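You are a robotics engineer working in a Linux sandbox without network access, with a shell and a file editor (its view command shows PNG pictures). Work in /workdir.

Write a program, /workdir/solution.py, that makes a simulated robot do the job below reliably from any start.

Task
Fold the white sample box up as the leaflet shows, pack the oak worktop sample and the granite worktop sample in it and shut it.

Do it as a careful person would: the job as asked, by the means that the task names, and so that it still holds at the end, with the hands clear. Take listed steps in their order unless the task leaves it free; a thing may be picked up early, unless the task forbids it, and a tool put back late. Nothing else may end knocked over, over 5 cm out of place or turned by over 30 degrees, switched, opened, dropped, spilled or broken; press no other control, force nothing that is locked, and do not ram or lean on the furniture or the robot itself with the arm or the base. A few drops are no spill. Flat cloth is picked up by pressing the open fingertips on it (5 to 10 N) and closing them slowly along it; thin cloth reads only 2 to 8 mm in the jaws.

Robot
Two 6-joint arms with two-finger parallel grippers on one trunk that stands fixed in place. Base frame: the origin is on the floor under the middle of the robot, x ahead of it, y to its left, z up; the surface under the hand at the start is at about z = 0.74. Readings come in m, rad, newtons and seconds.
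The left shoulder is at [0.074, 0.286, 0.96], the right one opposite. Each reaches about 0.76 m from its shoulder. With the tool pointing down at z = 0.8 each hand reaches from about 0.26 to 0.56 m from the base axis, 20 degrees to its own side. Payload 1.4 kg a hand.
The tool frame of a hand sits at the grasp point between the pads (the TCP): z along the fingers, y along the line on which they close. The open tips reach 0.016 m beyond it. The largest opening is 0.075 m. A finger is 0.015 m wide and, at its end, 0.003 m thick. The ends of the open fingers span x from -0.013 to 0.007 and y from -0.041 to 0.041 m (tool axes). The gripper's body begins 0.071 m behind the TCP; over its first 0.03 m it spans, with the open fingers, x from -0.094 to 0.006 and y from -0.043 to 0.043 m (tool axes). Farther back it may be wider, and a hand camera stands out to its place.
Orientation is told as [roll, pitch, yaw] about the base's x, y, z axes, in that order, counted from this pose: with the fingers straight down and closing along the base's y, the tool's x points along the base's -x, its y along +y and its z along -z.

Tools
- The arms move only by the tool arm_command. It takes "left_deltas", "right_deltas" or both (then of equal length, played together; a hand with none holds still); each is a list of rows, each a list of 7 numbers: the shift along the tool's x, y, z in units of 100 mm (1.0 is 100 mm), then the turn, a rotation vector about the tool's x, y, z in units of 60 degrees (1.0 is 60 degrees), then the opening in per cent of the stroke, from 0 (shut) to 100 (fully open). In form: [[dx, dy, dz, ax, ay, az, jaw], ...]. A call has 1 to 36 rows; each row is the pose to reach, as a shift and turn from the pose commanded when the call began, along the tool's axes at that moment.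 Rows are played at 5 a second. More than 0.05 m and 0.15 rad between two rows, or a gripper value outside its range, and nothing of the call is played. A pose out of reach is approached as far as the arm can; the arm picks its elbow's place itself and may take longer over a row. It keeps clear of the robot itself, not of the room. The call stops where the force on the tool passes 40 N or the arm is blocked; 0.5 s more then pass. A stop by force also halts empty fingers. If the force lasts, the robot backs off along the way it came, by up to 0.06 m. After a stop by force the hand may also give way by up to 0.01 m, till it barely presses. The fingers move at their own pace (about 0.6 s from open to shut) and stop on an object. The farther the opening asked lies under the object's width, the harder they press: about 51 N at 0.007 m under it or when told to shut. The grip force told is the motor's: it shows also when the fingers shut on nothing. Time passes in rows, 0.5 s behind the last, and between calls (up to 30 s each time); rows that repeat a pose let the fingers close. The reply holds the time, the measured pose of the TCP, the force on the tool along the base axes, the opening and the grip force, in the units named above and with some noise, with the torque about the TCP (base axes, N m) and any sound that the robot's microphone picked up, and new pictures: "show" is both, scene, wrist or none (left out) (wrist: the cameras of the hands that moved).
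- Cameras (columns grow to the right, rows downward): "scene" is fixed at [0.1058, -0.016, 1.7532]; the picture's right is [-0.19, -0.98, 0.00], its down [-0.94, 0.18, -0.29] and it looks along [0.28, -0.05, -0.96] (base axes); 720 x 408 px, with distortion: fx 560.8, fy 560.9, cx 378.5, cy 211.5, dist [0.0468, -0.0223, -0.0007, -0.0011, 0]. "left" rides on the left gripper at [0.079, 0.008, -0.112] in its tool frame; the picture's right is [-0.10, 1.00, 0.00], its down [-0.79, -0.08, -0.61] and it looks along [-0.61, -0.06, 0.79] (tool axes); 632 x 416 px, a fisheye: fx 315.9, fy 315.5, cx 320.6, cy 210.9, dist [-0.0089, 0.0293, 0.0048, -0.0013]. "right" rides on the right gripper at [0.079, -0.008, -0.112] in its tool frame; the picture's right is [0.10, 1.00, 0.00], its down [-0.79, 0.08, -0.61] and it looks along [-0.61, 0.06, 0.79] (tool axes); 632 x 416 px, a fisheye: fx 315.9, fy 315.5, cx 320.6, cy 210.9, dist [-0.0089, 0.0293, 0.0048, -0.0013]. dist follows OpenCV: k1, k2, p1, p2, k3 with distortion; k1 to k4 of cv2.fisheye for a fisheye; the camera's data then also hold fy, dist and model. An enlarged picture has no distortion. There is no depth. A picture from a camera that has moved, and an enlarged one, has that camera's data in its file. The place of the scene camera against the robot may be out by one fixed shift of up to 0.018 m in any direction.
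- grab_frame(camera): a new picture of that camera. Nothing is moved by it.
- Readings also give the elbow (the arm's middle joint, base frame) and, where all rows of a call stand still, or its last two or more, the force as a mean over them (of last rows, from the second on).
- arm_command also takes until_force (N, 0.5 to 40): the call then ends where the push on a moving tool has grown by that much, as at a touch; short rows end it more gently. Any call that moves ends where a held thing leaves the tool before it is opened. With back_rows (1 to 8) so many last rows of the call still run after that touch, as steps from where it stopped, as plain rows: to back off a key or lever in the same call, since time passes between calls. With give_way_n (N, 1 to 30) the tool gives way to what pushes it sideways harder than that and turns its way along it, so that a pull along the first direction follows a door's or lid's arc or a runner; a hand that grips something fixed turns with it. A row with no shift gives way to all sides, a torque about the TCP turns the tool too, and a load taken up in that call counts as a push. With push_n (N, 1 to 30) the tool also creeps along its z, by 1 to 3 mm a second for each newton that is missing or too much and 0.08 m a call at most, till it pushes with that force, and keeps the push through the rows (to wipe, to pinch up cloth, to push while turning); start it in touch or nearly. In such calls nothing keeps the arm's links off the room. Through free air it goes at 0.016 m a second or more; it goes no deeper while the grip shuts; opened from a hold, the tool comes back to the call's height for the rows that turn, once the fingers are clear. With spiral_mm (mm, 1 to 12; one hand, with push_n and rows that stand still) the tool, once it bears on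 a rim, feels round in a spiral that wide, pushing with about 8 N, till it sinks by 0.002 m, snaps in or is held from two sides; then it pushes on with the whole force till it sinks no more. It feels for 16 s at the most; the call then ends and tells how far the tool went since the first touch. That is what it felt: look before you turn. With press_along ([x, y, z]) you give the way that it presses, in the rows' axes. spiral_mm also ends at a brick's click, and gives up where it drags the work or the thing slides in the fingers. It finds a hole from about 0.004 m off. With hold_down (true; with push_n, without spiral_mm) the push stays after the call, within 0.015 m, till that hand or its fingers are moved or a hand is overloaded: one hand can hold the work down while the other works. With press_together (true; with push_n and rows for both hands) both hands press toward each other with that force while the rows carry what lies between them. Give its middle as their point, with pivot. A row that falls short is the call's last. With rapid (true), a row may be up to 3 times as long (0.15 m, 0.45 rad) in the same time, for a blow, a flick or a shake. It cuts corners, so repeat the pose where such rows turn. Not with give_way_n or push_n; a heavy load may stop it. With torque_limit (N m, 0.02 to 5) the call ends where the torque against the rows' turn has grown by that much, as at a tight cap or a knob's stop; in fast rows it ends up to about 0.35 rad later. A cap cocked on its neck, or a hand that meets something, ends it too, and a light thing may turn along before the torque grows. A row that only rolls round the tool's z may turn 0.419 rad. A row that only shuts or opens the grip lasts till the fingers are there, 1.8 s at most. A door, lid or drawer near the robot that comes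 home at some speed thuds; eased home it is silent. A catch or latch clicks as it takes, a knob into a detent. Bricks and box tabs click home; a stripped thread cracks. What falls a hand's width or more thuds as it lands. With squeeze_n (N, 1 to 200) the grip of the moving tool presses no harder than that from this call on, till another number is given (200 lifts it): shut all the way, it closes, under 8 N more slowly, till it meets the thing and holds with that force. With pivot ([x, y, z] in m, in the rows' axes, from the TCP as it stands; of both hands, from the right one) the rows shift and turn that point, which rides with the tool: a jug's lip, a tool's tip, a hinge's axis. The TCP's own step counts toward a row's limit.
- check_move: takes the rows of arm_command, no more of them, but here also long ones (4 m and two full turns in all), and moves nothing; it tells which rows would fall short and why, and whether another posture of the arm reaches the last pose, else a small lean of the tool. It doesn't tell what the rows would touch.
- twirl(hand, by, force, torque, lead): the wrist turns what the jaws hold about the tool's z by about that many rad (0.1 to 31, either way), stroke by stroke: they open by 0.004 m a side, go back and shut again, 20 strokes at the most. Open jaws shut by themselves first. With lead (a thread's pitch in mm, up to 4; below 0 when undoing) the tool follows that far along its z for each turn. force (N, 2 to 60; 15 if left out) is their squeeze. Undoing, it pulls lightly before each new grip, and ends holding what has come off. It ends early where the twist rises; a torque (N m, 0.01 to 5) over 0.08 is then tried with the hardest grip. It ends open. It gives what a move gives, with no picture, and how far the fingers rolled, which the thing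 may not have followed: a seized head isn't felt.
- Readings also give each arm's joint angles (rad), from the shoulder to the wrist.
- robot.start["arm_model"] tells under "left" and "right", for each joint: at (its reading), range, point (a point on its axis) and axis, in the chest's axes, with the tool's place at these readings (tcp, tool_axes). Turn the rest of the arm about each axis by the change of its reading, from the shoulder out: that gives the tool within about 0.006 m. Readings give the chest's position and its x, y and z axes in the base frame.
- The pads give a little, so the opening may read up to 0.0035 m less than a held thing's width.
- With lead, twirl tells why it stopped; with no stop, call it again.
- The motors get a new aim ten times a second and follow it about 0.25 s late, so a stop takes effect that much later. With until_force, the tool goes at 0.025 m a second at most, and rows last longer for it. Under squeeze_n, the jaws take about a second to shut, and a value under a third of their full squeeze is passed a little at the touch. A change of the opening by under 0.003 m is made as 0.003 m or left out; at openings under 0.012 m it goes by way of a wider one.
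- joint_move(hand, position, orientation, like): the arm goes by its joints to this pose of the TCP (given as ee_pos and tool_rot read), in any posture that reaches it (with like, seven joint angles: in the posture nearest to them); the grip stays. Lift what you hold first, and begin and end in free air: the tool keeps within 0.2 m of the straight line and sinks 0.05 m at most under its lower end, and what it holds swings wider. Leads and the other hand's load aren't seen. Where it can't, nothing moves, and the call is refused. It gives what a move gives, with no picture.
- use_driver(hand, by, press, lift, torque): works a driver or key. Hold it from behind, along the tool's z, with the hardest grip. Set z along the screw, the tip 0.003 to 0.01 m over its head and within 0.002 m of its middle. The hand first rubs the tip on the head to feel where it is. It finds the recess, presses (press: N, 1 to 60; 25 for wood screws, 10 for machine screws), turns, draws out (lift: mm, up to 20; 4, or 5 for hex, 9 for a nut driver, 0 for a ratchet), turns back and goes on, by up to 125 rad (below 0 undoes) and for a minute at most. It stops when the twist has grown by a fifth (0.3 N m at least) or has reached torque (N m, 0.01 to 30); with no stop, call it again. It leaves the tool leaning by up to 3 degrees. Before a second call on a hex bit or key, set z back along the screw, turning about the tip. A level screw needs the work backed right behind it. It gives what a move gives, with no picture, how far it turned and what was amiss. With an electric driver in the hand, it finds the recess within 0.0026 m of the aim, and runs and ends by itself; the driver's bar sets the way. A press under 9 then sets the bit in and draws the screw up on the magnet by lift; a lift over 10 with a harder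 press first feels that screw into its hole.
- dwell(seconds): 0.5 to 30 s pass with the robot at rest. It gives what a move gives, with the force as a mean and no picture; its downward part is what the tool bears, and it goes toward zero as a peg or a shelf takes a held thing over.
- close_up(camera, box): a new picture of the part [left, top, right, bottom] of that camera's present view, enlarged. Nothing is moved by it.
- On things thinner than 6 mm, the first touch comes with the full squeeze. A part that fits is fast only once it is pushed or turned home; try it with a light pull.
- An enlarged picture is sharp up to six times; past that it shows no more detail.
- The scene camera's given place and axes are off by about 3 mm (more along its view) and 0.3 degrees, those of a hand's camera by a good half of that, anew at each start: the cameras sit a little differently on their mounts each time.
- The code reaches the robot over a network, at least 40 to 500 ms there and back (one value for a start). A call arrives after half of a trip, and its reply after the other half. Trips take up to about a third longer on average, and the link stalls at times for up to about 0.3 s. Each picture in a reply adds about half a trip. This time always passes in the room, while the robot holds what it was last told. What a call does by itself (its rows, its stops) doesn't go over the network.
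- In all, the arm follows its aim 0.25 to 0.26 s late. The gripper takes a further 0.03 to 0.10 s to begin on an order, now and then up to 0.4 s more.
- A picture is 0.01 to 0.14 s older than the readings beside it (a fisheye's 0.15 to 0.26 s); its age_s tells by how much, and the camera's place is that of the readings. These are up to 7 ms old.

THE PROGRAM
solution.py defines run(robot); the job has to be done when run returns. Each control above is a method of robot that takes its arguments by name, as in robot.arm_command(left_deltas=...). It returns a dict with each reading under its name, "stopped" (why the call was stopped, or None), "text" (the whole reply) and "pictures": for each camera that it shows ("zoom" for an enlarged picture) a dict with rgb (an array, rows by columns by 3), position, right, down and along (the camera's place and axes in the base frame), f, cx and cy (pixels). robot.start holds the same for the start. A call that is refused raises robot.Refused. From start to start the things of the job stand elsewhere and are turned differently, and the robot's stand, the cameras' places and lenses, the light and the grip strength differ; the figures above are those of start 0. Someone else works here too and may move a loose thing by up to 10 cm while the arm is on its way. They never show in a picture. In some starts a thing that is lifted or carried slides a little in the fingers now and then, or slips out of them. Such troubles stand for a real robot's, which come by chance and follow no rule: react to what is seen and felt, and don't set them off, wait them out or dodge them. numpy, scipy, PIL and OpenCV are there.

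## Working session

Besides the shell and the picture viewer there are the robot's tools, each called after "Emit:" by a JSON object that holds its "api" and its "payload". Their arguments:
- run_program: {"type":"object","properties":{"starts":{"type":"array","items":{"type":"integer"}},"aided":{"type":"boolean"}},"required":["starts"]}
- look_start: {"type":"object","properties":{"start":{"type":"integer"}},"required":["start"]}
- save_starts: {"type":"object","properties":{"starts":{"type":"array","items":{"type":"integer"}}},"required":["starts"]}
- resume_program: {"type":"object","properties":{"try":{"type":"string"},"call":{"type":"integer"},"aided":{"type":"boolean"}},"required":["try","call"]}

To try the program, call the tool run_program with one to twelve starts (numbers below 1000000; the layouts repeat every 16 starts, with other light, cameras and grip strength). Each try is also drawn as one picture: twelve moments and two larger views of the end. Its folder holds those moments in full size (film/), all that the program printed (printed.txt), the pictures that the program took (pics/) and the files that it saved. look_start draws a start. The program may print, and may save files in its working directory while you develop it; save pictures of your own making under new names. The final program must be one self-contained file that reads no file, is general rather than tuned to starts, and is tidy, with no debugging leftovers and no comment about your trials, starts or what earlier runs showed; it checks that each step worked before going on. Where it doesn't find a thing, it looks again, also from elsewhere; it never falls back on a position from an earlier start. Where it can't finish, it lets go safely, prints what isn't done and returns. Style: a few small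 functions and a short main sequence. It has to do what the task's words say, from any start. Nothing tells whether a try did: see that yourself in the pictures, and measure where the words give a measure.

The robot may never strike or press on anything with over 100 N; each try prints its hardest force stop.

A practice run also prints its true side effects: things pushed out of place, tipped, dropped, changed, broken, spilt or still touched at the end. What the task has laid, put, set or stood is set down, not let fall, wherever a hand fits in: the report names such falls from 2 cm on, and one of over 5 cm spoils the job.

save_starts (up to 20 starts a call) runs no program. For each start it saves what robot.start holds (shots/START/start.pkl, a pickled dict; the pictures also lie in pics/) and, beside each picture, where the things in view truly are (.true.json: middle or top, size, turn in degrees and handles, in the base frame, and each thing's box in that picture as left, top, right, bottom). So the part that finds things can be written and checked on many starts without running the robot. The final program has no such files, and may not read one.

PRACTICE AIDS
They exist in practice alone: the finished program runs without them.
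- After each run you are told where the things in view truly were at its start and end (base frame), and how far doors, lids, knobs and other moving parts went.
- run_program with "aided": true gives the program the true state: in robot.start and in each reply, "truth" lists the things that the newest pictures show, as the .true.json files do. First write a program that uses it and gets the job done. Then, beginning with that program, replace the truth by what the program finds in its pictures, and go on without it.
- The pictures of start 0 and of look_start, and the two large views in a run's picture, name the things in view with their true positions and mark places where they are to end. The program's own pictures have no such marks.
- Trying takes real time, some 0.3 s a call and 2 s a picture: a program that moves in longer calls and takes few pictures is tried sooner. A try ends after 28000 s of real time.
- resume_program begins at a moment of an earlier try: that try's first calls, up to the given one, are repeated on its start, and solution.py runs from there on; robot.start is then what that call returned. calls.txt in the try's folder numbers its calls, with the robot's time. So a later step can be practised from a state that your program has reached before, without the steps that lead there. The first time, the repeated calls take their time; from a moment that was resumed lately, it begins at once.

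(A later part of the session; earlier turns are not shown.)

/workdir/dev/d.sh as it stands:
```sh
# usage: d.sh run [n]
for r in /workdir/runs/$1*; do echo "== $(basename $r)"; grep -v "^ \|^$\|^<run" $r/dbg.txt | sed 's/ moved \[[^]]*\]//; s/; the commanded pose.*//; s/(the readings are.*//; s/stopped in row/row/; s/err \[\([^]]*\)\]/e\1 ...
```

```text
truly, at the end (base frame, m): white sample box inside top [0.392, -0.037, 0.743], turned 4.0 degrees; white sample box wall top middle [0.396, -0.112, 0.791], turned to 90.0 degrees (shut 90.0, open 0.0); white sample box front wall middle [0.397, -0.116, 0.766], turned to 89.4 degrees (shut 90.0, open 0.0); white sample box inner wall middle [0.396, -0.108, 0.766], turned to 89.1 degrees (shut 90.0, open 0.0); white sample box left side middle [0.305, -0.044, 0.766], turned to 89.7 degrees (shut 90.0, open 0.0); white sample box left lid wing middle [0.309, -0.039, 0.768], turned to 87.9 degrees (shut 90.0, open 0.0); white sample box lid middle [0.391, -0.032, 0.787], turned to 95.0 degrees (shut 90.0, open 0.0); white sample box back wall middle [0.387, 0.039, 0.766], turned to 87.6 degrees (shut 90.0, open 0.0); short pine block middle [0.55, 0.68, 0.91], turned -5.0 degrees; white sample box right side middle [0.478, -0.033, 0.766], turned to 89.7 degrees (shut 90.0, open 0.0)
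truly, parts that move: white sample box left front ear turns from 90 (shut) to 0 (open) degrees: -0 at the start, -22.3 to 160.2 on the way, 89.6 at the end; white sample box left side turns from 90 (shut) to 0 (open) degrees: 0 at the start, 0 to 142.6 on the way, 89.7 at the end; white sample box left back ear turns from 90 (shut) to 0 (open) degrees: 0 at the start, -22.5 to 160 on the way, 89.4 at the end; white sample box front wall turns from 90 (shut) to 0 (open) degrees: -0 at the start, -0 to 90.6 on the way, 89.4 at the end; white sample box wall top turns from 90 (shut) to 0 (open) degrees: -0 at the start, -0 to 98.2 on the way, 90 at the end; white sample box inner wall turns from 90 (shut) to 0 (open) degrees: 0 at the start, 0 to 108.3 on the way, 89.1 at the end; white sample box back wall turns from 90 (shut) to 0 (open) degrees: -0 at the start, -1.2 to 90.5 on the way, 87.6 at the end; white sample box left lid wing turns from 90 (shut) to 0 (open) degrees: 0 at the start, 0 to 91 on the way, 87.9 at the end
[498] done

start 91: the program ran to its end; ended at 1580 s after 486 calls; force stops 0; side effects: none; picture: runs/165_start91/film.png
truly, at the start (base frame, m): white sample box middle [0.485, -0.135, 0.741], turned -10.0 degrees; oak worktop sample middle [0.39, 0.338, 0.75], turned 11.0 degrees; white sample box inside top [0.485, -0.133, 0.743], turned -10.0 degrees; granite worktop sample middle [0.592, -0.363, 0.75], turned -169.0 degrees; white sample box left lid wing middle [0.42, 0.08, 0.741], turned to 0.0 degrees (shut 90.0, open 0.0); white sample box left back ear middle [0.393, -0.016, 0.741], turned to 0.0 degrees (shut 90.0, open 0.0); white sample box lid middle [0.518, 0.06, 0.741], turned to 0.0 degrees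 (shut 90.0, open 0.0); white sample box left side middle [0.375, -0.116, 0.741], turned to 0.0 degrees (shut 90.0, open 0.0); white sample box back wall middle [0.502, -0.035, 0.741], turned to -0.0 degrees (shut 90.0, open 0.0); white sample box lid flap middle [0.534, 0.15, 0.741], turned to 0.0 degrees (shut 90.0, open 0.0); white sample box right lid wing middle [0.618, 0.045, 0.741], turned to 0.0 degrees (shut 90.0, open 0.0); white sample box left front ear middle [0.358, -0.217, 0.741], turned to -0.0 degrees (shut 90.0, open 0.0); white sample box right back ear middle [0.611, -0.054, 0.741], turned to 0.0 degrees (shut 90.0, open 0.0); white sample box front wall middle [0.467, -0.234, 0.741], turned to -0.0 degrees (shut 90.0, open 0.0); white sample box inner wall middle [0.458, -0.289, 0.741], turned to 0.0 degrees (shut 90.0, open 0.0); white sample box right side middle [0.594, -0.154, 0.741], turned to 0.0 degrees (shut 90.0, open 0.0)
truly, at the end (base frame, m): white sample box inside top [0.405, -0.032, 0.743], turned 3.0 degrees; white sample box wall top middle [0.409, -0.108, 0.79], turned to 92.7 degrees (shut 90.0, open 0.0); white sample box front wall middle [0.409, -0.111, 0.766], turned to 89.4 degrees (shut 90.0, open 0.0); white sample box inner wall middle [0.408, -0.104, 0.766], turned to 86.4 degrees (shut 90.0, open 0.0); white sample box lid flap middle [0.408, -0.099, 0.764], turned to 84.6 degrees (shut 90.0, open 0.0); white sample box left side middle [0.319, -0.038, 0.766], turned to 89.7 degrees (shut 90.0, open 0.0); white sample box left lid wing middle [0.323, -0.033, 0.768], turned to 89.9 degrees (shut 90.0, open 0.0); white sample box back wall middle [0.402, 0.043, 0.766], turned to 87.6 degrees (shut 90.0, open 0.0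); white sample box lid middle [0.405, -0.027, 0.787], turned to 95.1 degrees (shut 90.0, open 0.0)
truly, parts that move: white sample box left lid wing turns from 90 (shut) to 0 (open) degrees: 0 at the start, 0 to 92.4 on the way, 89.9 at the end; white sample box left back ear turns from 90 (shut) to 0 (open) degrees: 0 at the start, -22.8 to 161 on the way, 89.4 at the end; white sample box lid turns from 90 (shut) to 0 (open) degrees: 0 at the start, -0.6 to 95.1 on the way, 95.1 at the end; white sample box left side turns from 90 (shut) to 0 (open) degrees: 0 at the start, 0 to 141.8 on the way, 89.7 at the end; white sample box back wall turns from 90 (shut) to 0 (open) degrees: -0 at the start, -1.1 to 90.5 on the way, 87.6 at the end; white sample box lid flap turns from 90 (shut) to 0 (open) degrees: 0 at the start, 0 to 125.8 on the way, 84.6 at the end; white sample box right lid wing turns from 90 (shut) to 0 (open) degrees: 0 at the start, 0 to 89.2 on the way, 88.1 at the end; white sample box left front ear turns from 90 (shut) to 0 (open) degrees: -0 at the start, -22.6 to 160.5 on the way, 89.6 at the end
[485] done

start 92: the program ran to its end; ended at 1885 s after 552 calls; force stops 0; side effects: none; picture: runs/165_start92/film.png
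truly, at the start (base frame, m): white sample box middle [0.372, -0.007, 0.741], turned 157.0 degrees; oak worktop sample middle [0.372, 0.215, 0.75], turned -11.0 degrees; white sample box inside top [0.371, -0.009, 0.743], turned 157.0 degrees; granite worktop sample middle [0.293, -0.443, 0.75], turned 84.0 degrees; white sample box right front ear middle [0.309, 0.13, 0.741], turned to -0.0 degrees (shut 90.0, open 0.0); white sample box right side middle [0.269, 0.035, 0.741], turned to 0.0 degrees (shut 90.0, open 0.0); white sample box front wall middle [0.411, 0.086, 0.741], turned to -0.0 degrees (shut 90.0, open 0.0); white sample box wall top middle [0.422, 0.112, 0.741], turned to -0.0 degrees (shut 90.0, open 0.0); white sample box inner wall middle [0.432, 0.137, 0.741], turned to 0.0 degrees (shut 90.0, open 0.0); white sample box lid middle [0.296, -0.19, 0.741], turned to 0.0 degrees (shut 90.0, open 0.0); white sample box back wall middle [0.333, -0.101, 0.741], turned to -0.0 degrees (shut 90.0, open 0.0); white sample box right back ear middle [0.231, -0.058, 0.741], turned to 0.0 degrees (shut 90.0, open 0.0); white sample box right lid wing middle [0.202, -0.154, 0.741], turned to 0.0 degrees (shut 90.0, open 0.0); white sample box left front ear middle [0.514, 0.045, 0.741], turned to -0.0 degrees (shut 90.0, open 0.0); white sample box left lid wing middle [0.388, -0.231, 0.741], turned to 0.0 degrees (shut 90.0, open 0.0); white sample box lid flap middle [0.261, -0.274, 0.741], turned to 0.0 degrees (shut 90.0, open 0.0)
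truly, at the end (base frame, m): white sample box wall top middle [0.359, 0.108, 0.791], turned to 87.8 degrees (shut 90.0, open 0.0); white sample box front wall middle [0.36, 0.112, 0.766], turned to 89.4 degrees (shut 90.0, open 0.0); white sample box inner wall middle [0.359, 0.104, 0.767], turned to 91.3 degrees (shut 90.0, open 0.0); white sample box lid flap middle [0.359, 0.1, 0.764], turned to 84.6 degrees (shut 90.0, open 0.0); white sample box right side middle [0.268, 0.041, 0.766], turned to 89.7 degrees (shut 90.0, open 0.0); white sample box right lid wing middle [0.272, 0.036, 0.768], turned to 91.2 degrees (shut 90.0, open 0.0); white sample box lid middle [0.353, 0.028, 0.787], turned to 95.0 degrees (shut 90.0, open 0.0); white sample box back wall middle [0.348, -0.042, 0.766], turned to 87.6 degrees (shut 90.0, open 0.0); short pine block middle [0.5, 0.68, 0.91], turned -5.0 degrees; white sample box left side middle [0.44, 0.029, 0.766], turned to 89.7 degrees (shut 90.0, open 0.0); leaflet middle [0.647, -0.157, 0.873], turned -95.0 degrees
truly, parts that move: white sample box right front ear turns from 90 (shut) to 0 (open) degrees: -0 at the start, -17.8 to 160.6 on the way, 89.6 at the end; white sample box right side turns from 90 (shut) to 0 (open) degrees: 0 at the start, 0 to 141.4 on the way, 89.7 at the end; white sample box front wall turns from 90 (shut) to 0 (open) degrees: -0 at the start, -0 to 90.5 on the way, 89.4 at the end; white sample box wall top turns from 90 (shut) to 0 (open) degrees: -0 at the start, -0.1 to 97.8 on the way, 87.8 at the end; white sample box inner wall turns from 90 (shut) to 0 (open) degrees: 0 at the start, 0 to 111.4 on the way, 91.3 at the end; white sample box lid turns from 90 (shut) to 0 (open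) degrees: 0 at the start, -0.6 to 95 on the way, 95 at the end; white sample box back wall turns from 90 (shut) to 0 (open) degrees: -0 at the start, -1.2 to 90.5 on the way, 87.6 at the end; white sample box right back ear turns from 90 (shut) to 0 (open) degrees: 0 at the start, -18.4 to 158.3 on the way, 89.5 at the end
[551] done

start 93: the program ran to its end; ended at 1617 s after 482 calls; force stops 0; side effects: none; picture: runs/165_start93/film.png
truly, at the start (base frame, m): white sample box middle [0.334, -0.074, 0.741], turned 2.0 degrees; oak worktop sample middle [0.442, 0.379, 0.75], turned 140.0 degrees; white sample box inside top [0.334, -0.072, 0.743], turned 2.0 degrees; granite worktop sample middle [0.476, -0.39, 0.75], turned 40.0 degrees; white sample box front wall middle [0.338, -0.175, 0.741], turned to -0.0 degrees (shut 90.0, open 0.0); white sample box wall top middle [0.339, -0.203, 0.741], turned to -0.0 degrees (shut 90.0, open 0.0); white sample box left front ear middle [0.227, -0.181, 0.741], turned to -0.0 degrees (shut 90.0, open 0.0); white sample box inner wall middle [0.34, -0.23, 0.741], turned to 0.0 degrees (shut 90.0, open 0.0); white sample box left side middle [0.223, -0.078, 0.741], turned to 0.0 degrees (shut 90.0, open 0.0); white sample box right front ear middle [0.449, -0.172, 0.741], turned to -0.0 degrees (shut 90.0, open 0.0); white sample box right side middle [0.445, -0.069, 0.741], turned to 0.0 degrees (shut 90.0, open 0.0); white sample box back wall middle [0.33, 0.027, 0.741], turned to -0.0 degrees (shut 90.0, open 0.0); white sample box left back ear middle [0.219, 0.022, 0.741], turned to 0.0 degrees (shut 90.0, open 0.0); white sample box lid flap middle [0.322, 0.215, 0.741], turned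 to 0.0 degrees (shut 90.0, open 0.0); short pine block middle [0.45, 0.73, 0.91], turned -5.0 degrees; white sample box right back ear middle [0.441, 0.031, 0.741], turned to 0.0 degrees (shut 90.0, open 0.0)
truly, at the end (base frame, m): white sample box inside top [0.343, -0.034, 0.743], turned 7.0 degrees; white sample box wall top middle [0.352, -0.108, 0.791], turned to 89.6 degrees (shut 90.0, open 0.0); white sample box front wall middle [0.352, -0.112, 0.766], turned to 89.4 degrees (shut 90.0, open 0.0); white sample box inner wall middle [0.351, -0.104, 0.766], turned to 89.6 degrees (shut 90.0, open 0.0); white sample box lid flap middle [0.351, -0.1, 0.765], turned to 84.9 degrees (shut 90.0, open 0.0); white sample box left side middle [0.257, -0.046, 0.766], turned to 89.7 degrees (shut 90.0, open 0.0); white sample box left lid wing middle [0.262, -0.04, 0.769], turned to 92.2 degrees (shut 90.0, open 0.0); white sample box lid middle [0.342, -0.028, 0.788], turned to 94.8 degrees (shut 90.0, open 0.0); white sample box back wall middle [0.334, 0.042, 0.766], turned to 87.6 degrees (shut 90.0, open 0.0); short pine block middle [0.45, 0.73, 0.91], turned -5.0 degrees; white sample box right side middle [0.429, -0.025, 0.766], turned to 89.7 degrees (shut 90.0, open 0.0)
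truly, parts that move: white sample box front wall turns from 90 (shut) to 0 (open) degrees: -0 at the start, -0 to 90.6 on the way, 89.4 at the end; white sample box wall top turns from 90 (shut) to 0 (open) degrees: -0 at the start, -0.1 to 98.4 on the way, 89.6 at the end; white sample box left front ear turns from 90 (shut) to 0 (open) degrees: -0 at the start, -18.4 to 160.3 on the way, 89.6 at the end; white sample box inner wall turns from 90 (shut) to 0 (open) degrees: 0 at the start, 0 to 108.5 on the way, 89.6 at the end; white sample box left side turns from 90 (shut) to 0 (open) degrees: 0 at the start, 0 to 141.7 on the way, 89.7 at the end; white sample box right front ear turns from 90 (shut) to 0 (open) degrees: -0 at the start, -15.9 to 158 on the way, 89.6 at the end; white sample box right side turns from 90 (shut) to 0 (open) degrees: 0 at the start, 0 to 141.9 on the way, 89.7 at the end; white sample box back wall turns from 90 (shut) to 0 (open) degrees: -0 at the start, -1.2 to 90.5 on the way, 87.6 at the end
[481] done

start 94: the program ran to its end; ended at 1805 s after 550 calls; force stops 0; side effects: none; picture: runs/165_start94/film.png
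truly, at the start (base frame, m): white sample box middle [0.458, 0.014, 0.741], turned 32.0 degrees; oak worktop sample middle [0.394, 0.396, 0.75], turned 167.0 degrees; white sample box inside top [0.457, 0.016, 0.743], turned 32.0 degrees; granite worktop sample middle [0.455, -0.303, 0.75], turned -41.0 degrees; white sample box lid middle [0.354, 0.182, 0.741], turned to -0.0 degrees (shut 90.0, open 0.0); white sample box left front ear middle [0.417, -0.131, 0.741], turned to -0.0 degrees (shut 90.0, open 0.0); white sample box right lid wing middle [0.438, 0.238, 0.741], turned to 0.0 degrees (shut 90.0, open 0.0); white sample box lid flap middle [0.306, 0.26, 0.741], turned to 0.0 degrees (shut 90.0, open 0.0); white sample box back wall middle [0.404, 0.1, 0.741], turned to -0.0 degrees (shut 90.0, open 0.0); white sample box left side middle [0.363, -0.044, 0.741], turned to 0.0 degrees (shut 90.0, open 0.0); white sample box right back ear middle [0.499, 0.158, 0.741], turned to 0.0 degrees (shut 90.0, open 0.0); white sample box left lid wing middle [0.267, 0.132, 0.741], turned to 0.0 degrees (shut 90.0, open 0.0); white sample box left back ear middle [0.31, 0.042, 0.741], turned to 0.0 degrees (shut 90.0, open 0.0); white sample box front wall middle [0.511, -0.072, 0.741], turned to -0.0 degrees (shut 90.0, open 0.0); white sample box wall top middle [0.525, -0.096, 0.741], turned to -0.0 degrees (shut 90.0, open 0.0); white sample box inner wall middle [0.54, -0.119, 0.741], turned to -0.0 degrees (shut 90.0, open 0.0)
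truly, at the end (base frame, m): white sample box middle [0.395, -0.03, 0.741], turned 4.0 degrees; white sample box inside top [0.395, -0.028, 0.743], turned 4.0 degrees; white sample box wall top middle [0.4, -0.103, 0.791], turned to 90.4 degrees (shut 90.0, open 0.0); white sample box front wall middle [0.4, -0.107, 0.766], turned to 89.4 degrees (shut 90.0, open 0.0); white sample box inner wall middle [0.4, -0.1, 0.766], turned to 88.7 degrees (shut 90.0, open 0.0); white sample box left side middle [0.309, -0.036, 0.766], turned to 89.7 degrees (shut 90.0, open 0.0); white sample box left lid wing middle [0.313, -0.031, 0.768], turned to 91.0 degrees (shut 90.0, open 0.0); white sample box back wall middle [0.39, 0.047, 0.766], turned to 87.6 degrees (shut 90.0, open 0.0); white sample box lid middle [0.394, -0.023, 0.787], turned to 95.1 degrees (shut 90.0, open 0.0); white sample box right side middle [0.481, -0.024, 0.766], turned to 89.7 degrees (shut 90.0, open 0.0)
truly, parts that move: white sample box lid turns from 90 (shut) to 0 (open) degrees: -0 at the start, -0.8 to 95.1 on the way, 95.1 at the end; white sample box left front ear turns from 90 (shut) to 0 (open) degrees: -0 at the start, -21 to 160.9 on the way, 89.6 at the end; white sample box right lid wing turns from 90 (shut) to 0 (open) degrees: 0 at the start, 0 to 90.5 on the way, 88.7 at the end; white sample box lid flap turns from 90 (shut) to 0 (open) degrees: 0 at the start, 0 to 117.5 on the way, 84.6 at the end; white sample box back wall turns from 90 (shut) to 0 (open) degrees: -0 at the start, -1.6 to 90.5 on the way, 87.6 at the end; white sample box left side turns from 90 (shut) to 0 (open) degrees: 0 at the start, 0 to 142.2 on the way, 89.7 at the end; white sample box right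 back ear turns from 90 (shut) to 0 (open) degrees: 0 at the start, -15.5 to 159.5 on the way, 89.5 at the end; white sample box left lid wing turns from 90 (shut) to 0 (open) degrees: 0 at the start, 0 to 93.2 on the way, 91 at the end
[549] done

start 95: the program ran to its end; ended at 1598 s after 478 calls; force stops 0; side effects: none; picture: runs/165_start95/film.png
truly, at the start (base frame, m): white sample box middle [0.437, -0.079, 0.741], turned 35.0 degrees; oak worktop sample middle [0.639, 0.2, 0.75], turned 90.0 degrees; white sample box inside top [0.436, -0.077, 0.743], turned 35.0 degrees; granite worktop sample middle [0.379, -0.385, 0.75], turned -175.0 degrees; white sample box left side middle [0.346, -0.142, 0.741], turned to 0.0 degrees (shut 90.0, open 0.0); short pine block middle [0.55, 0.68, 0.91], turned -5.0 degrees; white sample box left back ear middle [0.289, -0.059, 0.741], turned to 0.0 degrees (shut 90.0, open 0.0); white sample box left front ear middle [0.405, -0.226, 0.741], turned to -0.0 degrees (shut 90.0, open 0.0); white sample box back wall middle [0.379, 0.004, 0.741], turned to -0.0 degrees (shut 90.0, open 0.0); white sample box left lid wing middle [0.24, 0.028, 0.741], turned to 0.0 degrees (shut 90.0, open 0.0); white sample box front wall middle [0.495, -0.162, 0.741], turned to -0.0 degrees (shut 90.0, open 0.0); white sample box wall top middle [0.511, -0.185, 0.741], turned to -0.0 degrees (shut 90.0, open 0.0); white sample box inner wall middle [0.527, -0.207, 0.741], turned to -0.0 degrees (shut 90.0, open 0.0); white sample box lid middle [0.325, 0.083, 0.741], turned to -0.0 degrees (shut 90.0, open 0.0); white sample box lid flap middle [0.272, 0.158, 0.741], turned to 0.0 degrees (shut 90.0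, open 0.0); white sample box right side middle [0.528, -0.015, 0.741], turned to 0.0 degrees (shut 90.0, open 0.0)
truly, at the end (base frame, m): white sample box inside top [0.382, -0.033, 0.743], turned 4.0 degrees; white sample box wall top middle [0.387, -0.108, 0.79], turned to 90.8 degrees (shut 90.0, open 0.0); white sample box front wall middle [0.387, -0.111, 0.766], turned to 89.4 degrees (shut 90.0, open 0.0); white sample box inner wall middle [0.386, -0.104, 0.766], turned to 88.3 degrees (shut 90.0, open 0.0); white sample box left side middle [0.295, -0.041, 0.766], turned to 89.7 degrees (shut 90.0, open 0.0); white sample box left lid wing middle [0.299, -0.036, 0.768], turned to 89.8 degrees (shut 90.0, open 0.0); white sample box lid middle [0.381, -0.028, 0.787], turned to 94.9 degrees (shut 90.0, open 0.0); white sample box back wall middle [0.376, 0.043, 0.766], turned to 87.7 degrees (shut 90.0, open 0.0); short pine block middle [0.55, 0.68, 0.91], turned -5.0 degrees; white sample box right side middle [0.468, -0.029, 0.766], turned to 89.7 degrees (shut 90.0, open 0.0)
truly, parts that move: white sample box left side turns from 90 (shut) to 0 (open) degrees: 0 at the start, 0 to 141.9 on the way, 89.7 at the end; white sample box left back ear turns from 90 (shut) to 0 (open) degrees: 0 at the start, -19 to 161.2 on the way, 89.4 at the end; white sample box left front ear turns from 90 (shut) to 0 (open) degrees: -0 at the start, -18.8 to 160.8 on the way, 89.6 at the end; white sample box back wall turns from 90 (shut) to 0 (open) degrees: -0 at the start, -1.3 to 90.5 on the way, 87.7 at the end; white sample box left lid wing turns from 90 (shut) to 0 (open) degrees: 0 at the start, 0 to 92 on the way, 89.8 at the end; white sample box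 front wall turns from 90 (shut) to 0 (open) degrees: -0 at the start, -0 to 90.6 on the way, 89.4 at the end; white sample box wall top turns from 90 (shut) to 0 (open) degrees: -0 at the start, -0 to 98 on the way, 90.8 at the end; white sample box inner wall turns from 90 (shut) to 0 (open) degrees: -0 at the start, -0 to 107.6 on the way, 88.3 at the end
[477] done
```

```bash
cd /workdir; sh dev/d.sh 165_start82 45 200; grep -h "granite\|oak" runs/165_start82/dbg.txt | cut -c1-200 | head -30
```

```text
== 165_start82
[248] align roll_front r [ 2.7 2.7 -0.2] [-0.4 1.9 -3.5 -0.2 -0.2 -0.1] e 7.8 17.7 2.7
[251] STOP row 2 (right hand): the held thing left the tool
[252] STOP row 6 (right hand): the held thing left the tool
[257] ['heard: click, click']
[265] see front=87/89 top=53/92* inner=67/88* e 5.4 15. 3.0 0.94 0.75
[267] align hold r [4.6 0.6 0.2] [ 0.8 0.8 -2.1 -0.4 -0.2 0.1] e10. 15.6 3.3
[271] align take l [-5.8 -3.3 -0.3] [-0.1 -0.4 0.5 -0.2 -0. -0.2] e 4.2 13.3 2.9
[280] see nbe=87/88 e 3.6 15.4 3.0 0.97 0.96
[295] see fbe=86/86 e 4. 16.3 3.3 0.89 0.97
[303] see e 6.9 18.5 3.1 0.94 0.92
[312] see nw=22/24 e 6.9 18.5 3.2 0.91 0.92
[319] see nw=33/34 e 5.3 18.4 3.2 0.96 0.92
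[326] see nw=42/42 e 5.7 18.4 3.2 0.95 0.93
[330] STOP row 19 (left hand): the held thing left the tool
[333] swing
[335] see nw=71/72 e 5.8 20.2 3.2 0.92 0.92
[343] see nw=84/87 e 6.2 18.9 3.0 0.90 0.85
[351] see nw=85/91* e 8.5 18.4 3.0 0.85 0.86
[359] see nw=88/92* e 8. 19.1 3.0 0.87 0.85
[362] align take r [-1.9 -3.8 -0.1] [-0.1 -0.1 -0.6 0.5 0. -0.2] e 6.1 15.2 2.9
[368] see e 5.7 16. 3.0 0.96 0.82
[378] see fw=3/3 e 4.4 16.3 3.1 0.81 0.97
[387] see fw=16/15 e 4.5 15.5 3.2 0.81 0.97
[395] see e 4.3 17.2 2.6 0.97 0.93
[402] see fw=36/35 e 5.6 16.4 2.1 0.95 0.97
[409] see fw=61/61 e 5.6 16.4 3.2 0.95 0.97
[417] see fw=91/90 e 5.7 16.5 3.1 0.94 0.95
[426] see flap=21/23 e 4.7 17. 3.3 0.96 0.96
[433] see flap=42/44 e 4.8 17.3 3.3 0.96 0.96
[440] see flap=54/55 e 4.8 16.7 3.3 0.96 0.96
[443] see nw=91/92 fw=89/88 e 5.2 16.4 3.3 0.95 0.95
[449] align take l [-4.6 3.4 -1.3] [-0.8 0.4 2.2 1.6 -0.3 -0.2] e 0.9 15.8 1.6
[456] see back=19/17 lid=-4/-0 e 3.9 16.3 2.0 0.94 0.96
[468] see back=37/36 lid=-2/0 e 4. 16.8 2.4 0.93 0.95
[470] oak [420. 480. 0.] e-16. 19. 4
[477] see e 4.4 18.3 2.5 0.91 0.91
[480] oak [368. -20. 93.] e 7. 18. 3
[482] granite [ 492. -436. 90.] e27. 20. 3
[483] !! pack the granite sample: the sample is not in the fingers; looking again
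[489] see lid=-4/0* e 5.5 16.8 2.9 0.93 0.69
[491] granite [ 536. -508. 90.] e40. 19. 3
[493] !! CRASH
[493] ~~~~~~~~~~~~~^^^^^^^^^^^^^^^^^^^^^^
IndexError: index -1 is out of bounds for axis 0 with size 0
[493] real 1462
[48] oak [468. 444.   9.] err [-19.  21.] 3
[48] granite none [0.509, -0.257, 0.75]
[51] granite [ 532. -232.   99.] err [23. 25.] 4
[98] oak [412. 420.  12.] err [-14.  23.] 6
[100] oak [412. 416.  12.] err [-14.  19.] 6
[105] oak [420. 484.   0.] err [-16.  23.] 4
[108] granite [ 528. -236.   99.] err [19. 21.] 4
[113] granite [ 500. -436.   90.] err [35. 20.] 3
[470] oak [420. 480.   0.] err [-16.  19.] 4
[480] oak [368. -20.  93.] err [ 7. 18.] 3
[482] granite [ 492. -436.   90.] err [27. 20.] 3
[483] !! pack the granite sample: the sample is not in the fingers; looking again
[491] granite [ 536. -508.   90.] err [40. 19.] 3
```

```bash
cd /workdir; cat src/k_samples.py
```

```text
# --------------------------------------------------------------- the samples

SAMPLE_LOOKOUTS = ((0.45, 0.36), (0.45, 0.5), (0.45, 0.16), (0.58, 0.3), (0.33, 0.3))
GRIP_HEIGHT = 0.019
WEIGHTS = {'oak': 0.7, 'granite': 2.7}
# A place for a sample: x, y and yaw, the height of what it lies on there, and its drawback.
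Spot = namedtuple('Spot', 'place height cost')


def sight_samples(rig, view, names):
    """Note the named samples that a picture shows, and the bare table; returns the names found."""
    table, (foot, right, left) = ground(view), rig.leaflet
    rig.bare |= table.seen & (table.paler < 0.13) & (table.brighter > -0.6)
    x, y = np.moveaxis(PLAN, -1, 0)
    allowed = (x > rig.table_edge) & (y > rig.table_sides[-1]) & (y < rig.table_sides[1])
    allowed &= ~((x > foot) & (y > right) & (y < left))
    found = []
    for name in names:
        score, place = spot_sample(name, view, allowed, rig.box)
        if score > 0.55:
            rig.samples[name] = place
            found.append(name)
    return found


def find_samples(rig, names):
    """Look for the samples, first where they last were, then all over the table."""
    missing = list(names)
    spots = [rig.samples.pop(name)[:2] for name in names if name in rig.samples]
    for x, y in spots + [(x, y * side) for x, y in SAMPLE_LOOKOUTS for side in (1, -1)]:
        arm = rig.arms[int(y < 0)]
        park(arm.other)
        with contextlib.suppress(Setback):
            view = face(arm, np.array([x, y, TABLE]), 0.38, (-60, -90, -30, 0))
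            missing = [name for name in missing if name not in sight_samples(rig, view, [name])]
        if not missing:
            return
    raise Unfinished(f'the {missing[0]} sample was not found')


def footprint(place):
    points = np.array(list(itertools.product(np.linspace(-0.5, 0.5, 5), (-0.5, 0, 0.5), [0]))) * SAMPLE
    return points @ about(UP, place[2]).T + [*place[:2], TABLE]


def on_box(box, place):
    """A sample's outline in the box's own millimetres."""
    return (footprint(place) - box.centre) @ box.axes / MM


def check_packing(rig, name):
    """Look where a sample lies. In the box it is noted by the box's own x, as it moves with the box from then on."""
    inspect(rig, {})
    find_samples(rig, [name])
    outline = on_box(rig.box, rig.samples[name])
    if (abs(outline[:, :2]) < (92, 82)).all():
        rig.packed[name] = outline[:, 0].mean()
        del rig.samples[name]


def work_place(rig):
    """The box at the place where both hands can best work on it."""
    edge, foot, side = rig.table_edge, rig.leaflet[0], rig.box.lid_side
    room = 0.182 if rig.box.angles['near side'] > 70 else 0.15
    x = min(np.interp(edge, (0.3, 0.32, 0.36), (0.395, 0.41, 0.425)), foot - room)
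    if rig.box.angles['far side'] < 70 < rig.box.angles['near side']:
        x = min(x, 0.37)
    if rig.near_wing_due:
        x = max(0.395, edge + 0.11)
    return Box(np.clip(x + rig.nudge, edge + 0.055, foot - 0.14), -0.035 * side, 90 - 87 * side, rig.box.angles)


def in_the_way(rig, place, margin=0):
    """Whether a sample here would be met by the hands at their work, or by the box on its way there."""
    goal = work_place(rig)
    x, y, _ = on_box(goal, place).T
    if ((abs(x) < np.where(y > -230, 165, 100) + margin) & (y > -340 - margin) & (y < 345 + margin)).any():
        return True
    way = [rig.box.shifted((goal.place - rig.box.place) * share).surface()[:, :2] for share in np.linspace(0, 1, 5)]
    return np.linalg.norm(np.vstack(way)[:, None] - footprint(place)[:, :2], axis=2).min() < (22 + margin) * MM


def side_spots(rig, name):
    """Places on the bare table, out of the way, the nearest first."""
    table = cv2.erode(cv2.morphologyEx(np.uint8(rig.bare), cv2.MORPH_CLOSE, np.ones((21, 21))), np.ones((35, 35)))
    here, others = rig.samples[name], [place for other, place in rig.samples.items() if other != name]
    spots = []
    for x, y in itertools.product(np.arange(0.34, 0.51, 0.04), np.sign(here[1]) * np.arange(0.38, 0.53, 0.02)):
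        cell = np.int32(np.round(([x, y] - PLAN[0, 0]) / CELL))
        on_table = table[tuple(cell)] and rig.table_sides[-1] + 0.07 < y < rig.table_sides[1] - 0.07
        if on_table and all(np.hypot(*(place[:2] - (x, y))) > 0.14 for place in others):
            cost = np.hypot(*(here[:2] - (x, y))) + abs(x - 0.42)
            spots += [Spot(np.array([x, y, yaw]), 0, cost + abs(yaw - 90) / 900)
                      for yaw in (90, 45, 135, 0) if not in_the_way(rig, (x, y, yaw), 15)]
    return sorted(spots, key=lambda spot: spot.cost)[:6]


def box_spots(rig, name):
    """The free half of the box."""
    box, taken = rig.box, list(rig.packed.values())
    far = taken[0] < 0 if taken else (rig.samples[name][1] - box.place[1]) * box.lid_side < 0
    return [Spot(np.r_[box.at(36 if far else -36, 4, 0)[:2], box.place[2] + 90], CARD * MM, 0)]


def sample_goal(place, height, turn, lean):
    R = about(UP, place[2] + turn) @ about([0, 1, 0], lean) @ DOWN
    return Goal(np.array([*place[:2], TABLE + height + GRIP_HEIGHT + 6 * MM * abs(sin(lean))]), R, tip=TCP)


def carry_path(start, end, points):
    """Goals from one place to another, as low as the things between allow."""
    turn = rotation_vector(end.R @ start.R.T)
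    shares = np.linspace(0, 1, int(np.linalg.norm(end.point - start.point) / 0.04) + 2)
    line = start.point + shares[:, None] * (end.point - start.point)
    near = np.linalg.norm(line[:, None, :2] - points[:, :2], axis=2) < 0.1
    heights = np.maximum(np.where(near, points[:, 2], 0).max(1, initial=0) + 0.018, TABLE + 0.016) + GRIP_HEIGHT
    return [Goal(np.r_[point[:2], height], rotation(turn * share) @ start.R, tip=TCP)
            for point, height, share in zip(line, heights, shares)]


def plan_carry(rig, name, spots):
    """Choose the arm, the spot and the grip, in which the jaws may square the sample up by a twist."""
    here = rig.samples[name]
    points = obstacles(rig, without=name)

    def options():
        for spot, lean, twist, turn, end_turn in itertools.product(
                spots, (0, -15, 15, -30, 30, -45, 45), (0, -12, 12, -24, 24), (0, 180), (0, 180)):
            start, end = sample_goal(here, 0, turn + twist, lean), sample_goal(spot.place, spot.height, end_turn, lean)
            turning = np.linalg.norm(rotation_vector(end.R @ start.R.T))
            goals = start.back(0.05).up(0.02), start, end, end.up(0.08), *carry_path(start, end, points)
            stations = [(goal, points) for goal in goals]
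            for arm in rig.arms:
                yield Option(arm, (spot, turn + twist, end_turn, lean),
                             spot.cost + abs(lean) / 60 + abs(twist) / 30 + turning / 10, stations)

    return choose(options())


def drag_sample(rig, name):
    """Press on a sample that cannot be gripped where it lies, and drag it towards the middle of its hand's reach."""
    here, points = np.r_[rig.samples[name][:2], TABLE + SAMPLE[2]], obstacles(rig, without=name)
    arm = rig.arms[int(here[1] < 0)]
    way, outward = (unit(span * [1, 1, 0]) for span in ([0.42, 0.42 * arm.side, 0] - here, here - shoulder(arm.side)))

    def options():
        for lean, spin in itertools.product((0, 20, 35, 50), (0, 90, 180, 270)):
            R = frame(outward * sin(lean) - UP * cos(lean), outward) @ about(UP, spin)
            start = Goal(here, R, 0, tip=leading(R, -UP))
            path = start.up(0.05), start, start.moved(0.07 * way), start.moved(0.07 * way).up(0.05)
            yield Option(arm, path, lean / 100, [(goal, points) for goal in path])

    above, start, end, clear = choose(options()).choice
    park(arm.other)
    travel(arm, above)
    arm.move(*touch_down(start, 6), end.but(push=-6 * UP + 2 * way, rows=10), Goal(rows=2), clear)


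def hover_over(rig, name, spots):
    """Bring the open hand over a sample, and follow it if it has been moved meanwhile."""
    for _ in range(6):
        planned = rig.samples[name]
        try:
            option = plan_carry(rig, name, spots(rig, name))
        except NoWay:
            drag_sample(rig, name)
            find_samples(rig, [name])
            continue
        above = option.stations[0][0].but(jaw=OPEN)
        park(option.arm.other)
        travel(option.arm, above)
        seen = sight_samples(rig, option.arm.look(), [name])
        if not seen:
            find_samples(rig, [name])
        change = rig.samples[name] - planned
        if np.linalg.norm(change[:2]) < 0.02 and abs(sin(change[2])) < 0.14:
            rig.samples[name][2] -= 180 * round(change[2] / 180)
            if not seen:
                park(option.arm.other)
                travel(option.arm, above)
            return option
    raise Setback('the hand could not be brought over the sample')


def carry_sample(rig, name, spots):
    """Pick a sample up, carry it low to one of the spots and set it down."""
    option = hover_over(rig, name, spots)
    arm, (spot, turn, end_turn, lean) = option.arm, option.choice
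    start, end = sample_goal(rig.samples[name], 0, turn, lean), sample_goal(spot.place, spot.height, end_turn, lean)
    weight, points = UP * WEIGHTS[name], obstacles(rig, without=name)
    arm.move(start.back(0.02).up(0.01), start.but(rows=3), Goal(), Goal(jaw=0), Goal(rows=3))
    for _ in range(5):
        if not 44 < arm.opening() < 56:
            break
        with contextlib.suppress(Setback):
            path = [goal.but(push=weight) for goal in carry_path(Goal(*arm.pose()), end, points)]
            arm.move(*path, Goal(push=weight, rows=2), end.up(0.01).but(push=weight, rows=3),
                     end.up(-3 * MM).but(push=-UP, rows=3), Goal(push=-UP), carrying=True)
            break
    rig.samples[name] = np.r_[arm.pose()[0][:2], spot.place[2]]
    if not 44 < arm.opening() < 56:
        raise Setback('the sample is not in the fingers')
    rest = arm.relax()
    arm.move(rest.but(rows=2), Goal(jaw=63), Goal(rows=2), rest.up(0.1))
```

```bash
cd /workdir; grep -n -A40 "CRASH" runs/165_start82/dbg.txt | cut -c1-200; cat runs/165_start82/printed.txt | tail -30; cat src/d_arm.py
```

```text
73:[493] !! CRASH
74-[493]                 ~~~~~~~~~~~~~^^^^^^^^^^^^^^^^^^^^^^
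76-    return _quantile_unchecked(
77-        a, q, axis, out, overwrite_input, method, keepdims, weights)
79-    return _ureduce(a,
80-                    func=_quantile_ureduce_func,
81-    ...<5 lines>...
82-                    overwrite_input=overwrite_input,
83-                    method=method)
85-    r = func(a, **kwargs)
87-    result = _quantile(arr,
88-                       quantiles=q,
89-    ...<2 lines>...
90-                       out=out,
91-                       weights=wgt)
93-    slices_having_nans = np.isnan(arr[-1, ...])
94-                                  ~~~^^^^^^^^^
95-IndexError: index -1 is out of bounds for axis 0 with size 0
96-
97-[493] real 1462
[493] CRASH
# ------------------------------------------------------------------ the arms

class Goal(namedtuple('Goal', 'point R jaw push rows tip', defaults=(None, None, None, None, 1, None))):
    """A place for a point of the tool (tip), the tool's axes, the opening, the force to press
    with and the least number of rows. What is left out stays as it was, but a push ends."""

    @property
    def tcp(self):
        return self.point - self.R @ self.tip

    def but(self, **changes):
        return self._replace(**changes)

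    def moved(self, shift):
        return self.but(point=self.point + shift)

    def up(self, height):
        return self.moved(UP * height)

    def back(self, distance):
        return self.moved(-self.R[:, 2] * distance)


Command = namedtuple('Command', 'p R jaw')


def tool_axes(angles):
    return Rotation.from_euler('xyz', angles).as_matrix() @ DOWN


class Arm:
    """One arm, with the corrections that make its readings agree with its camera."""

    def __init__(self, rig, name):
        self.rig, self.name, self.side = rig, name, 1 if name == 'left' else -1
        self.calibration = np.zeros(18)     # joint offsets, shift and turn of the base, and of the camera
        self.fix = np.zeros(6)              # shift and turn that hold near the present pose
        self.sense = np.zeros(6)            # the way each joint last moved
        self.command = Command(*self.reading(), OPEN)
        self.aim, self.in_doubt = None, False

    @property
    def other(self):
        return next(arm for arm in self.rig.arms if arm is not self)

    def reading(self):
        return np.array(self.rig.last[self.name + '_ee_pos']), tool_axes(self.rig.last[self.name + '_tool_rot'])

    def opening(self):
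        return self.rig.last[self.name + '_opening'] / MM

    def joints(self):
        q = inverse(self.side, *self.reading())
        if q is None:
            a, s = self.rig.last[self.name + '_joint angles'], self.side
            q = np.array([-s * a[0], a[1], a[3] - np.pi / 2, a[4], s * (a[5] - np.pi / 2), -s * a[6]])
        return q

    def chain(self, q=None):
        return true_chain(self.side, self.calibration, self.joints() if q is None else q)

    def pose(self, tip=TCP):
        chain = self.chain()
        R = rotation(self.fix[3:]) @ chain.R
        return chain.p + self.fix[:3] + R @ tip, R

    def posture(self, p, R):
        """The joint readings at which the tool truly has this pose, or None."""
        base, level = shoulder(self.side), rotation(-self.calibration[9:12])
        q = inverse(self.side, base + level @ (p - self.fix[:3] - self.calibration[6:9] - base),
                    level @ rotation(-self.fix[3:]) @ R)
        return q - self.calibration[:6] if q is not None and joint_room(q - self.calibration[:6]) > 0 else None

    def strength(self, goal):
        """About the hardest that the tool can press down at a goal."""
        q = self.posture(goal.tcp, goal.R)
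        if q is None:
            return 0
        J = jacobian(self.chain(q), goal.tcp)
        return 0.185 / np.linalg.norm(J / STIFFNESS @ J[2])

    def give(self, goal, q):
        """How far the soft joints must be sent past a posture for the tool to press as a goal says."""
        chain = forward(self.side, q)
        give = goal.push @ jacobian(chain, chain.p + chain.R @ goal.tip) / STIFFNESS
        return give * min(1, 0.185 / (1e-9 + np.linalg.norm(forward(self.side, q + give).p - chain.p)))

    def command_for(self, goal, previous):
        """The pose to ask for so that the tool gets to a goal in spite of friction and load, and its posture."""
        q = self.posture(goal.tcp, goal.R)
        if q is None:
            raise OutOfReach('a pose is out of reach')
        self.sense = np.where(abs(q - previous) > 3e-4, np.clip((q - previous) / 0.002, -1, 1), self.sense)
        return Command(*forward(self.side, q + STICTION * self.sense + self.give(goal, q))[:2], goal.jaw), q

    def rows(self, *goals):
        start = self.aim or Goal(*self.pose(), self.command.jaw, np.zeros(3), 1, TCP)
        rows, q = [], self.joints()
        for goal in goals:
            kept = start.but(push=np.zeros(3))
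            goal = Goal(*(old if new is None else new for old, new in zip(kept, goal)))
            turn = rotation_vector(goal.R @ start.R.T)
            count = int(np.ceil(max(goal.rows, np.linalg.norm(goal.point - start.point) / 0.02,
                                    np.linalg.norm(turn) / 0.1, np.linalg.norm(goal.push - start.push) / 5) - 1e-6))
            for share in np.arange(1, count + 1) / count:
                between = Goal(*(a + (b - a) * share for a, b in zip(start, goal)))
                command, q = self.command_for(between.but(R=rotation(turn * share) @ start.R), q)
                rows.append(command)
            start = goal
        self.aim = start
        return rows

    def move(self, *goals, **options):
        self.rig.play({self: self.rows(*goals)}, **options)

    def relax(self):
        """Take the place that the hand has got to as its aim; returns a goal that ends its push."""
        push = self.aim.push if self.aim else np.zeros(3)
        self.aim = Goal(*self.pose(), self.command.jaw, push, 1, TCP)
        return self.aim.but(push=None, jaw=None, rows=3)

    def swing(self, q):
        """Go to a posture by the joints."""
        p, R = forward(self.side, q)[:2]
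        like = [-self.side * q[0], q[1], 0, q[2] + np.pi / 2, q[3], self.side * q[4] + np.pi / 2, -self.side * q[5]]
        self.rig.call('joint_move', hand=self.name, position=p.tolist(), like=[float(a) for a in like],
                      orientation=Rotation.from_matrix(R @ DOWN).as_euler('xyz').tolist())
        self.command = Command(p, R, self.command.jaw)

    def outline(self):
        """Clouds of points whose hulls cover the fingers and the rest of the hand."""
        p, R = self.pose()
        fingers = [(FINGER + [0, self.opening() * MM / 2, 0]) * [1, s, 1] for s in (1, -1)]
        return [points @ R.T + p for points in fingers + [corners(block[None]) for block in PALM]]

    def camera(self, picture):
        """Place and axes of the camera in the tool frame, as the robot tells them."""
        p, R = self.reading()
        return R.T @ (picture['position'] - p), R.T @ np.c_[picture['right'], picture['down'], picture['along']]

    def look(self):
        picture = self.rig.call('grab_frame', camera=self.name)['pictures'][self.name]
        self.fix = np.zeros(6)
        mount = self.camera(picture)
        eye, axes, pivot = true_camera(self.side, self.calibration, self.joints(), mount)
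        view = View(picture, eye, axes, pivot, self.outline()[:3] + self.other.outline())
        view.joints, view.mount = self.joints(), mount
        return view


def true_chain(side, calibration, q):
    chain, base, tilt = forward(side, q + calibration[:6]), shoulder(side), rotation(calibration[9:12])
    points = (np.vstack([chain.p, chain.points]) - base) @ tilt.T + base + calibration[6:9]
    return Chain(points[0], tilt @ chain.R, points[1:], chain.axes @ tilt.T)


def true_camera(side, calibration, q, mount):
    p, R = true_chain(side, calibration, q)[:2]
    return p + R @ (mount[0] + calibration[12:15]), R @ rotation(calibration[15:]) @ mount[1], p


def short_steps(start, rows):
    """Rows (a command for each arm) cut up so that none is too long for the robot."""
    steps = []
    for row in rows:
        turns = [rotation_vector(b.R @ a.R.T) for a, b in zip(start, row)]
        count = int(np.ceil(max(1, *(np.linalg.norm(b.p - a.p) / 0.048 for a, b in zip(start, row)),
                                *(np.linalg.norm(turn) / 0.145 for turn in turns))))
        steps += [[Command(a.p + (b.p - a.p) * share, rotation(turn * share) @ a.R, b.jaw)
                   for a, b, turn in zip(start, row, turns)] for share in np.arange(1, count + 1) / count]
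        start = row
    return steps


def delta(start, to):
    shift, turn = start.R.T @ (to.p - start.p) * 10, rotation_vector(start.R.T @ to.R) * 3 / np.pi
    return [*shift.tolist(), *turn.tolist(), float(np.clip(100 * to.jaw / OPEN, 0, 100))]


class Rig:
    """The robot, and what is known of the things on the table."""

    def __init__(self, robot):
        self.robot, self.last = robot, robot.start
        self.arms = Arm(self, 'left'), Arm(self, 'right')
        self.box = None
        self.samples, self.packed = {}, {}
        self.table_edge, self.table_sides, self.leaflet = 0.1, {-1: -0.5, 1: 0.5}, (0.52, -0.5, 0.5)
        self.bare = np.zeros(PLAN.shape[:2], bool)
        self.clicked, self.near_wing_due, self.sidelong, self.nudge = False, False, False, 0
        self.low_strokes = {name: [] for name in NAMES}

    @property
    def lid_arm(self):
        return self.arms[self.box.lid_side < 0]

    @property
    def front_arm(self):
        return self.lid_arm.other

    def call(self, tool, **arguments):
        try:
            reply = getattr(self.robot, tool)(**arguments)
        except self.robot.Refused as refusal:
            raise Setback(f'refused: {refusal}') from None
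        if 'left_ee_pos' in reply:
            self.last = reply
        self.clicked |= bool(re.search(r'heard.*click', reply['text']))
        return reply

    def play(self, paths, pressing=False, carrying=False, **options):
        """Play the arms' rows together. A stop is a setback unless the hand is meant to press hard."""
        todo = [[paths[arm][min(i, len(paths[arm]) - 1)] if arm in paths else arm.command for arm in self.arms]
                for i in range(max(map(len, paths.values())))]
        moving, slips = list(paths), 0
        while todo:
            rows = short_steps([arm.command for arm in self.arms], todo)
            now, todo = rows[:36], rows[36:]
            deltas = {arm.name + '_deltas': [delta(arm.command, row[k]) for row in now]
                      for k, arm in enumerate(self.arms) if arm in moving}
            reply = self.call('arm_command', show='none', **deltas, **options)
            stop, short = reply['stopped'] or '', 'out of reach' in reply['text']
            for arm, command in zip(self.arms, now[-1]):
                halted = stop or short and arm in moving
                arm.command = Command(*arm.reading(), command.jaw) if halted else command
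            if 'left the tool' in stop and not carrying and slips < 4:
                todo = rows[max(0, int(re.search(r'row (\d+)', stop)[1]) - 2):]
                moving, slips, options = self.arms, slips + 1, {}
            elif stop or short:
                for arm in self.arms if stop else moving:
                    arm.aim = None
                if pressing:
                    return
                raise Setback(stop) if stop else OutOfReach('a pose is out of reach')
```

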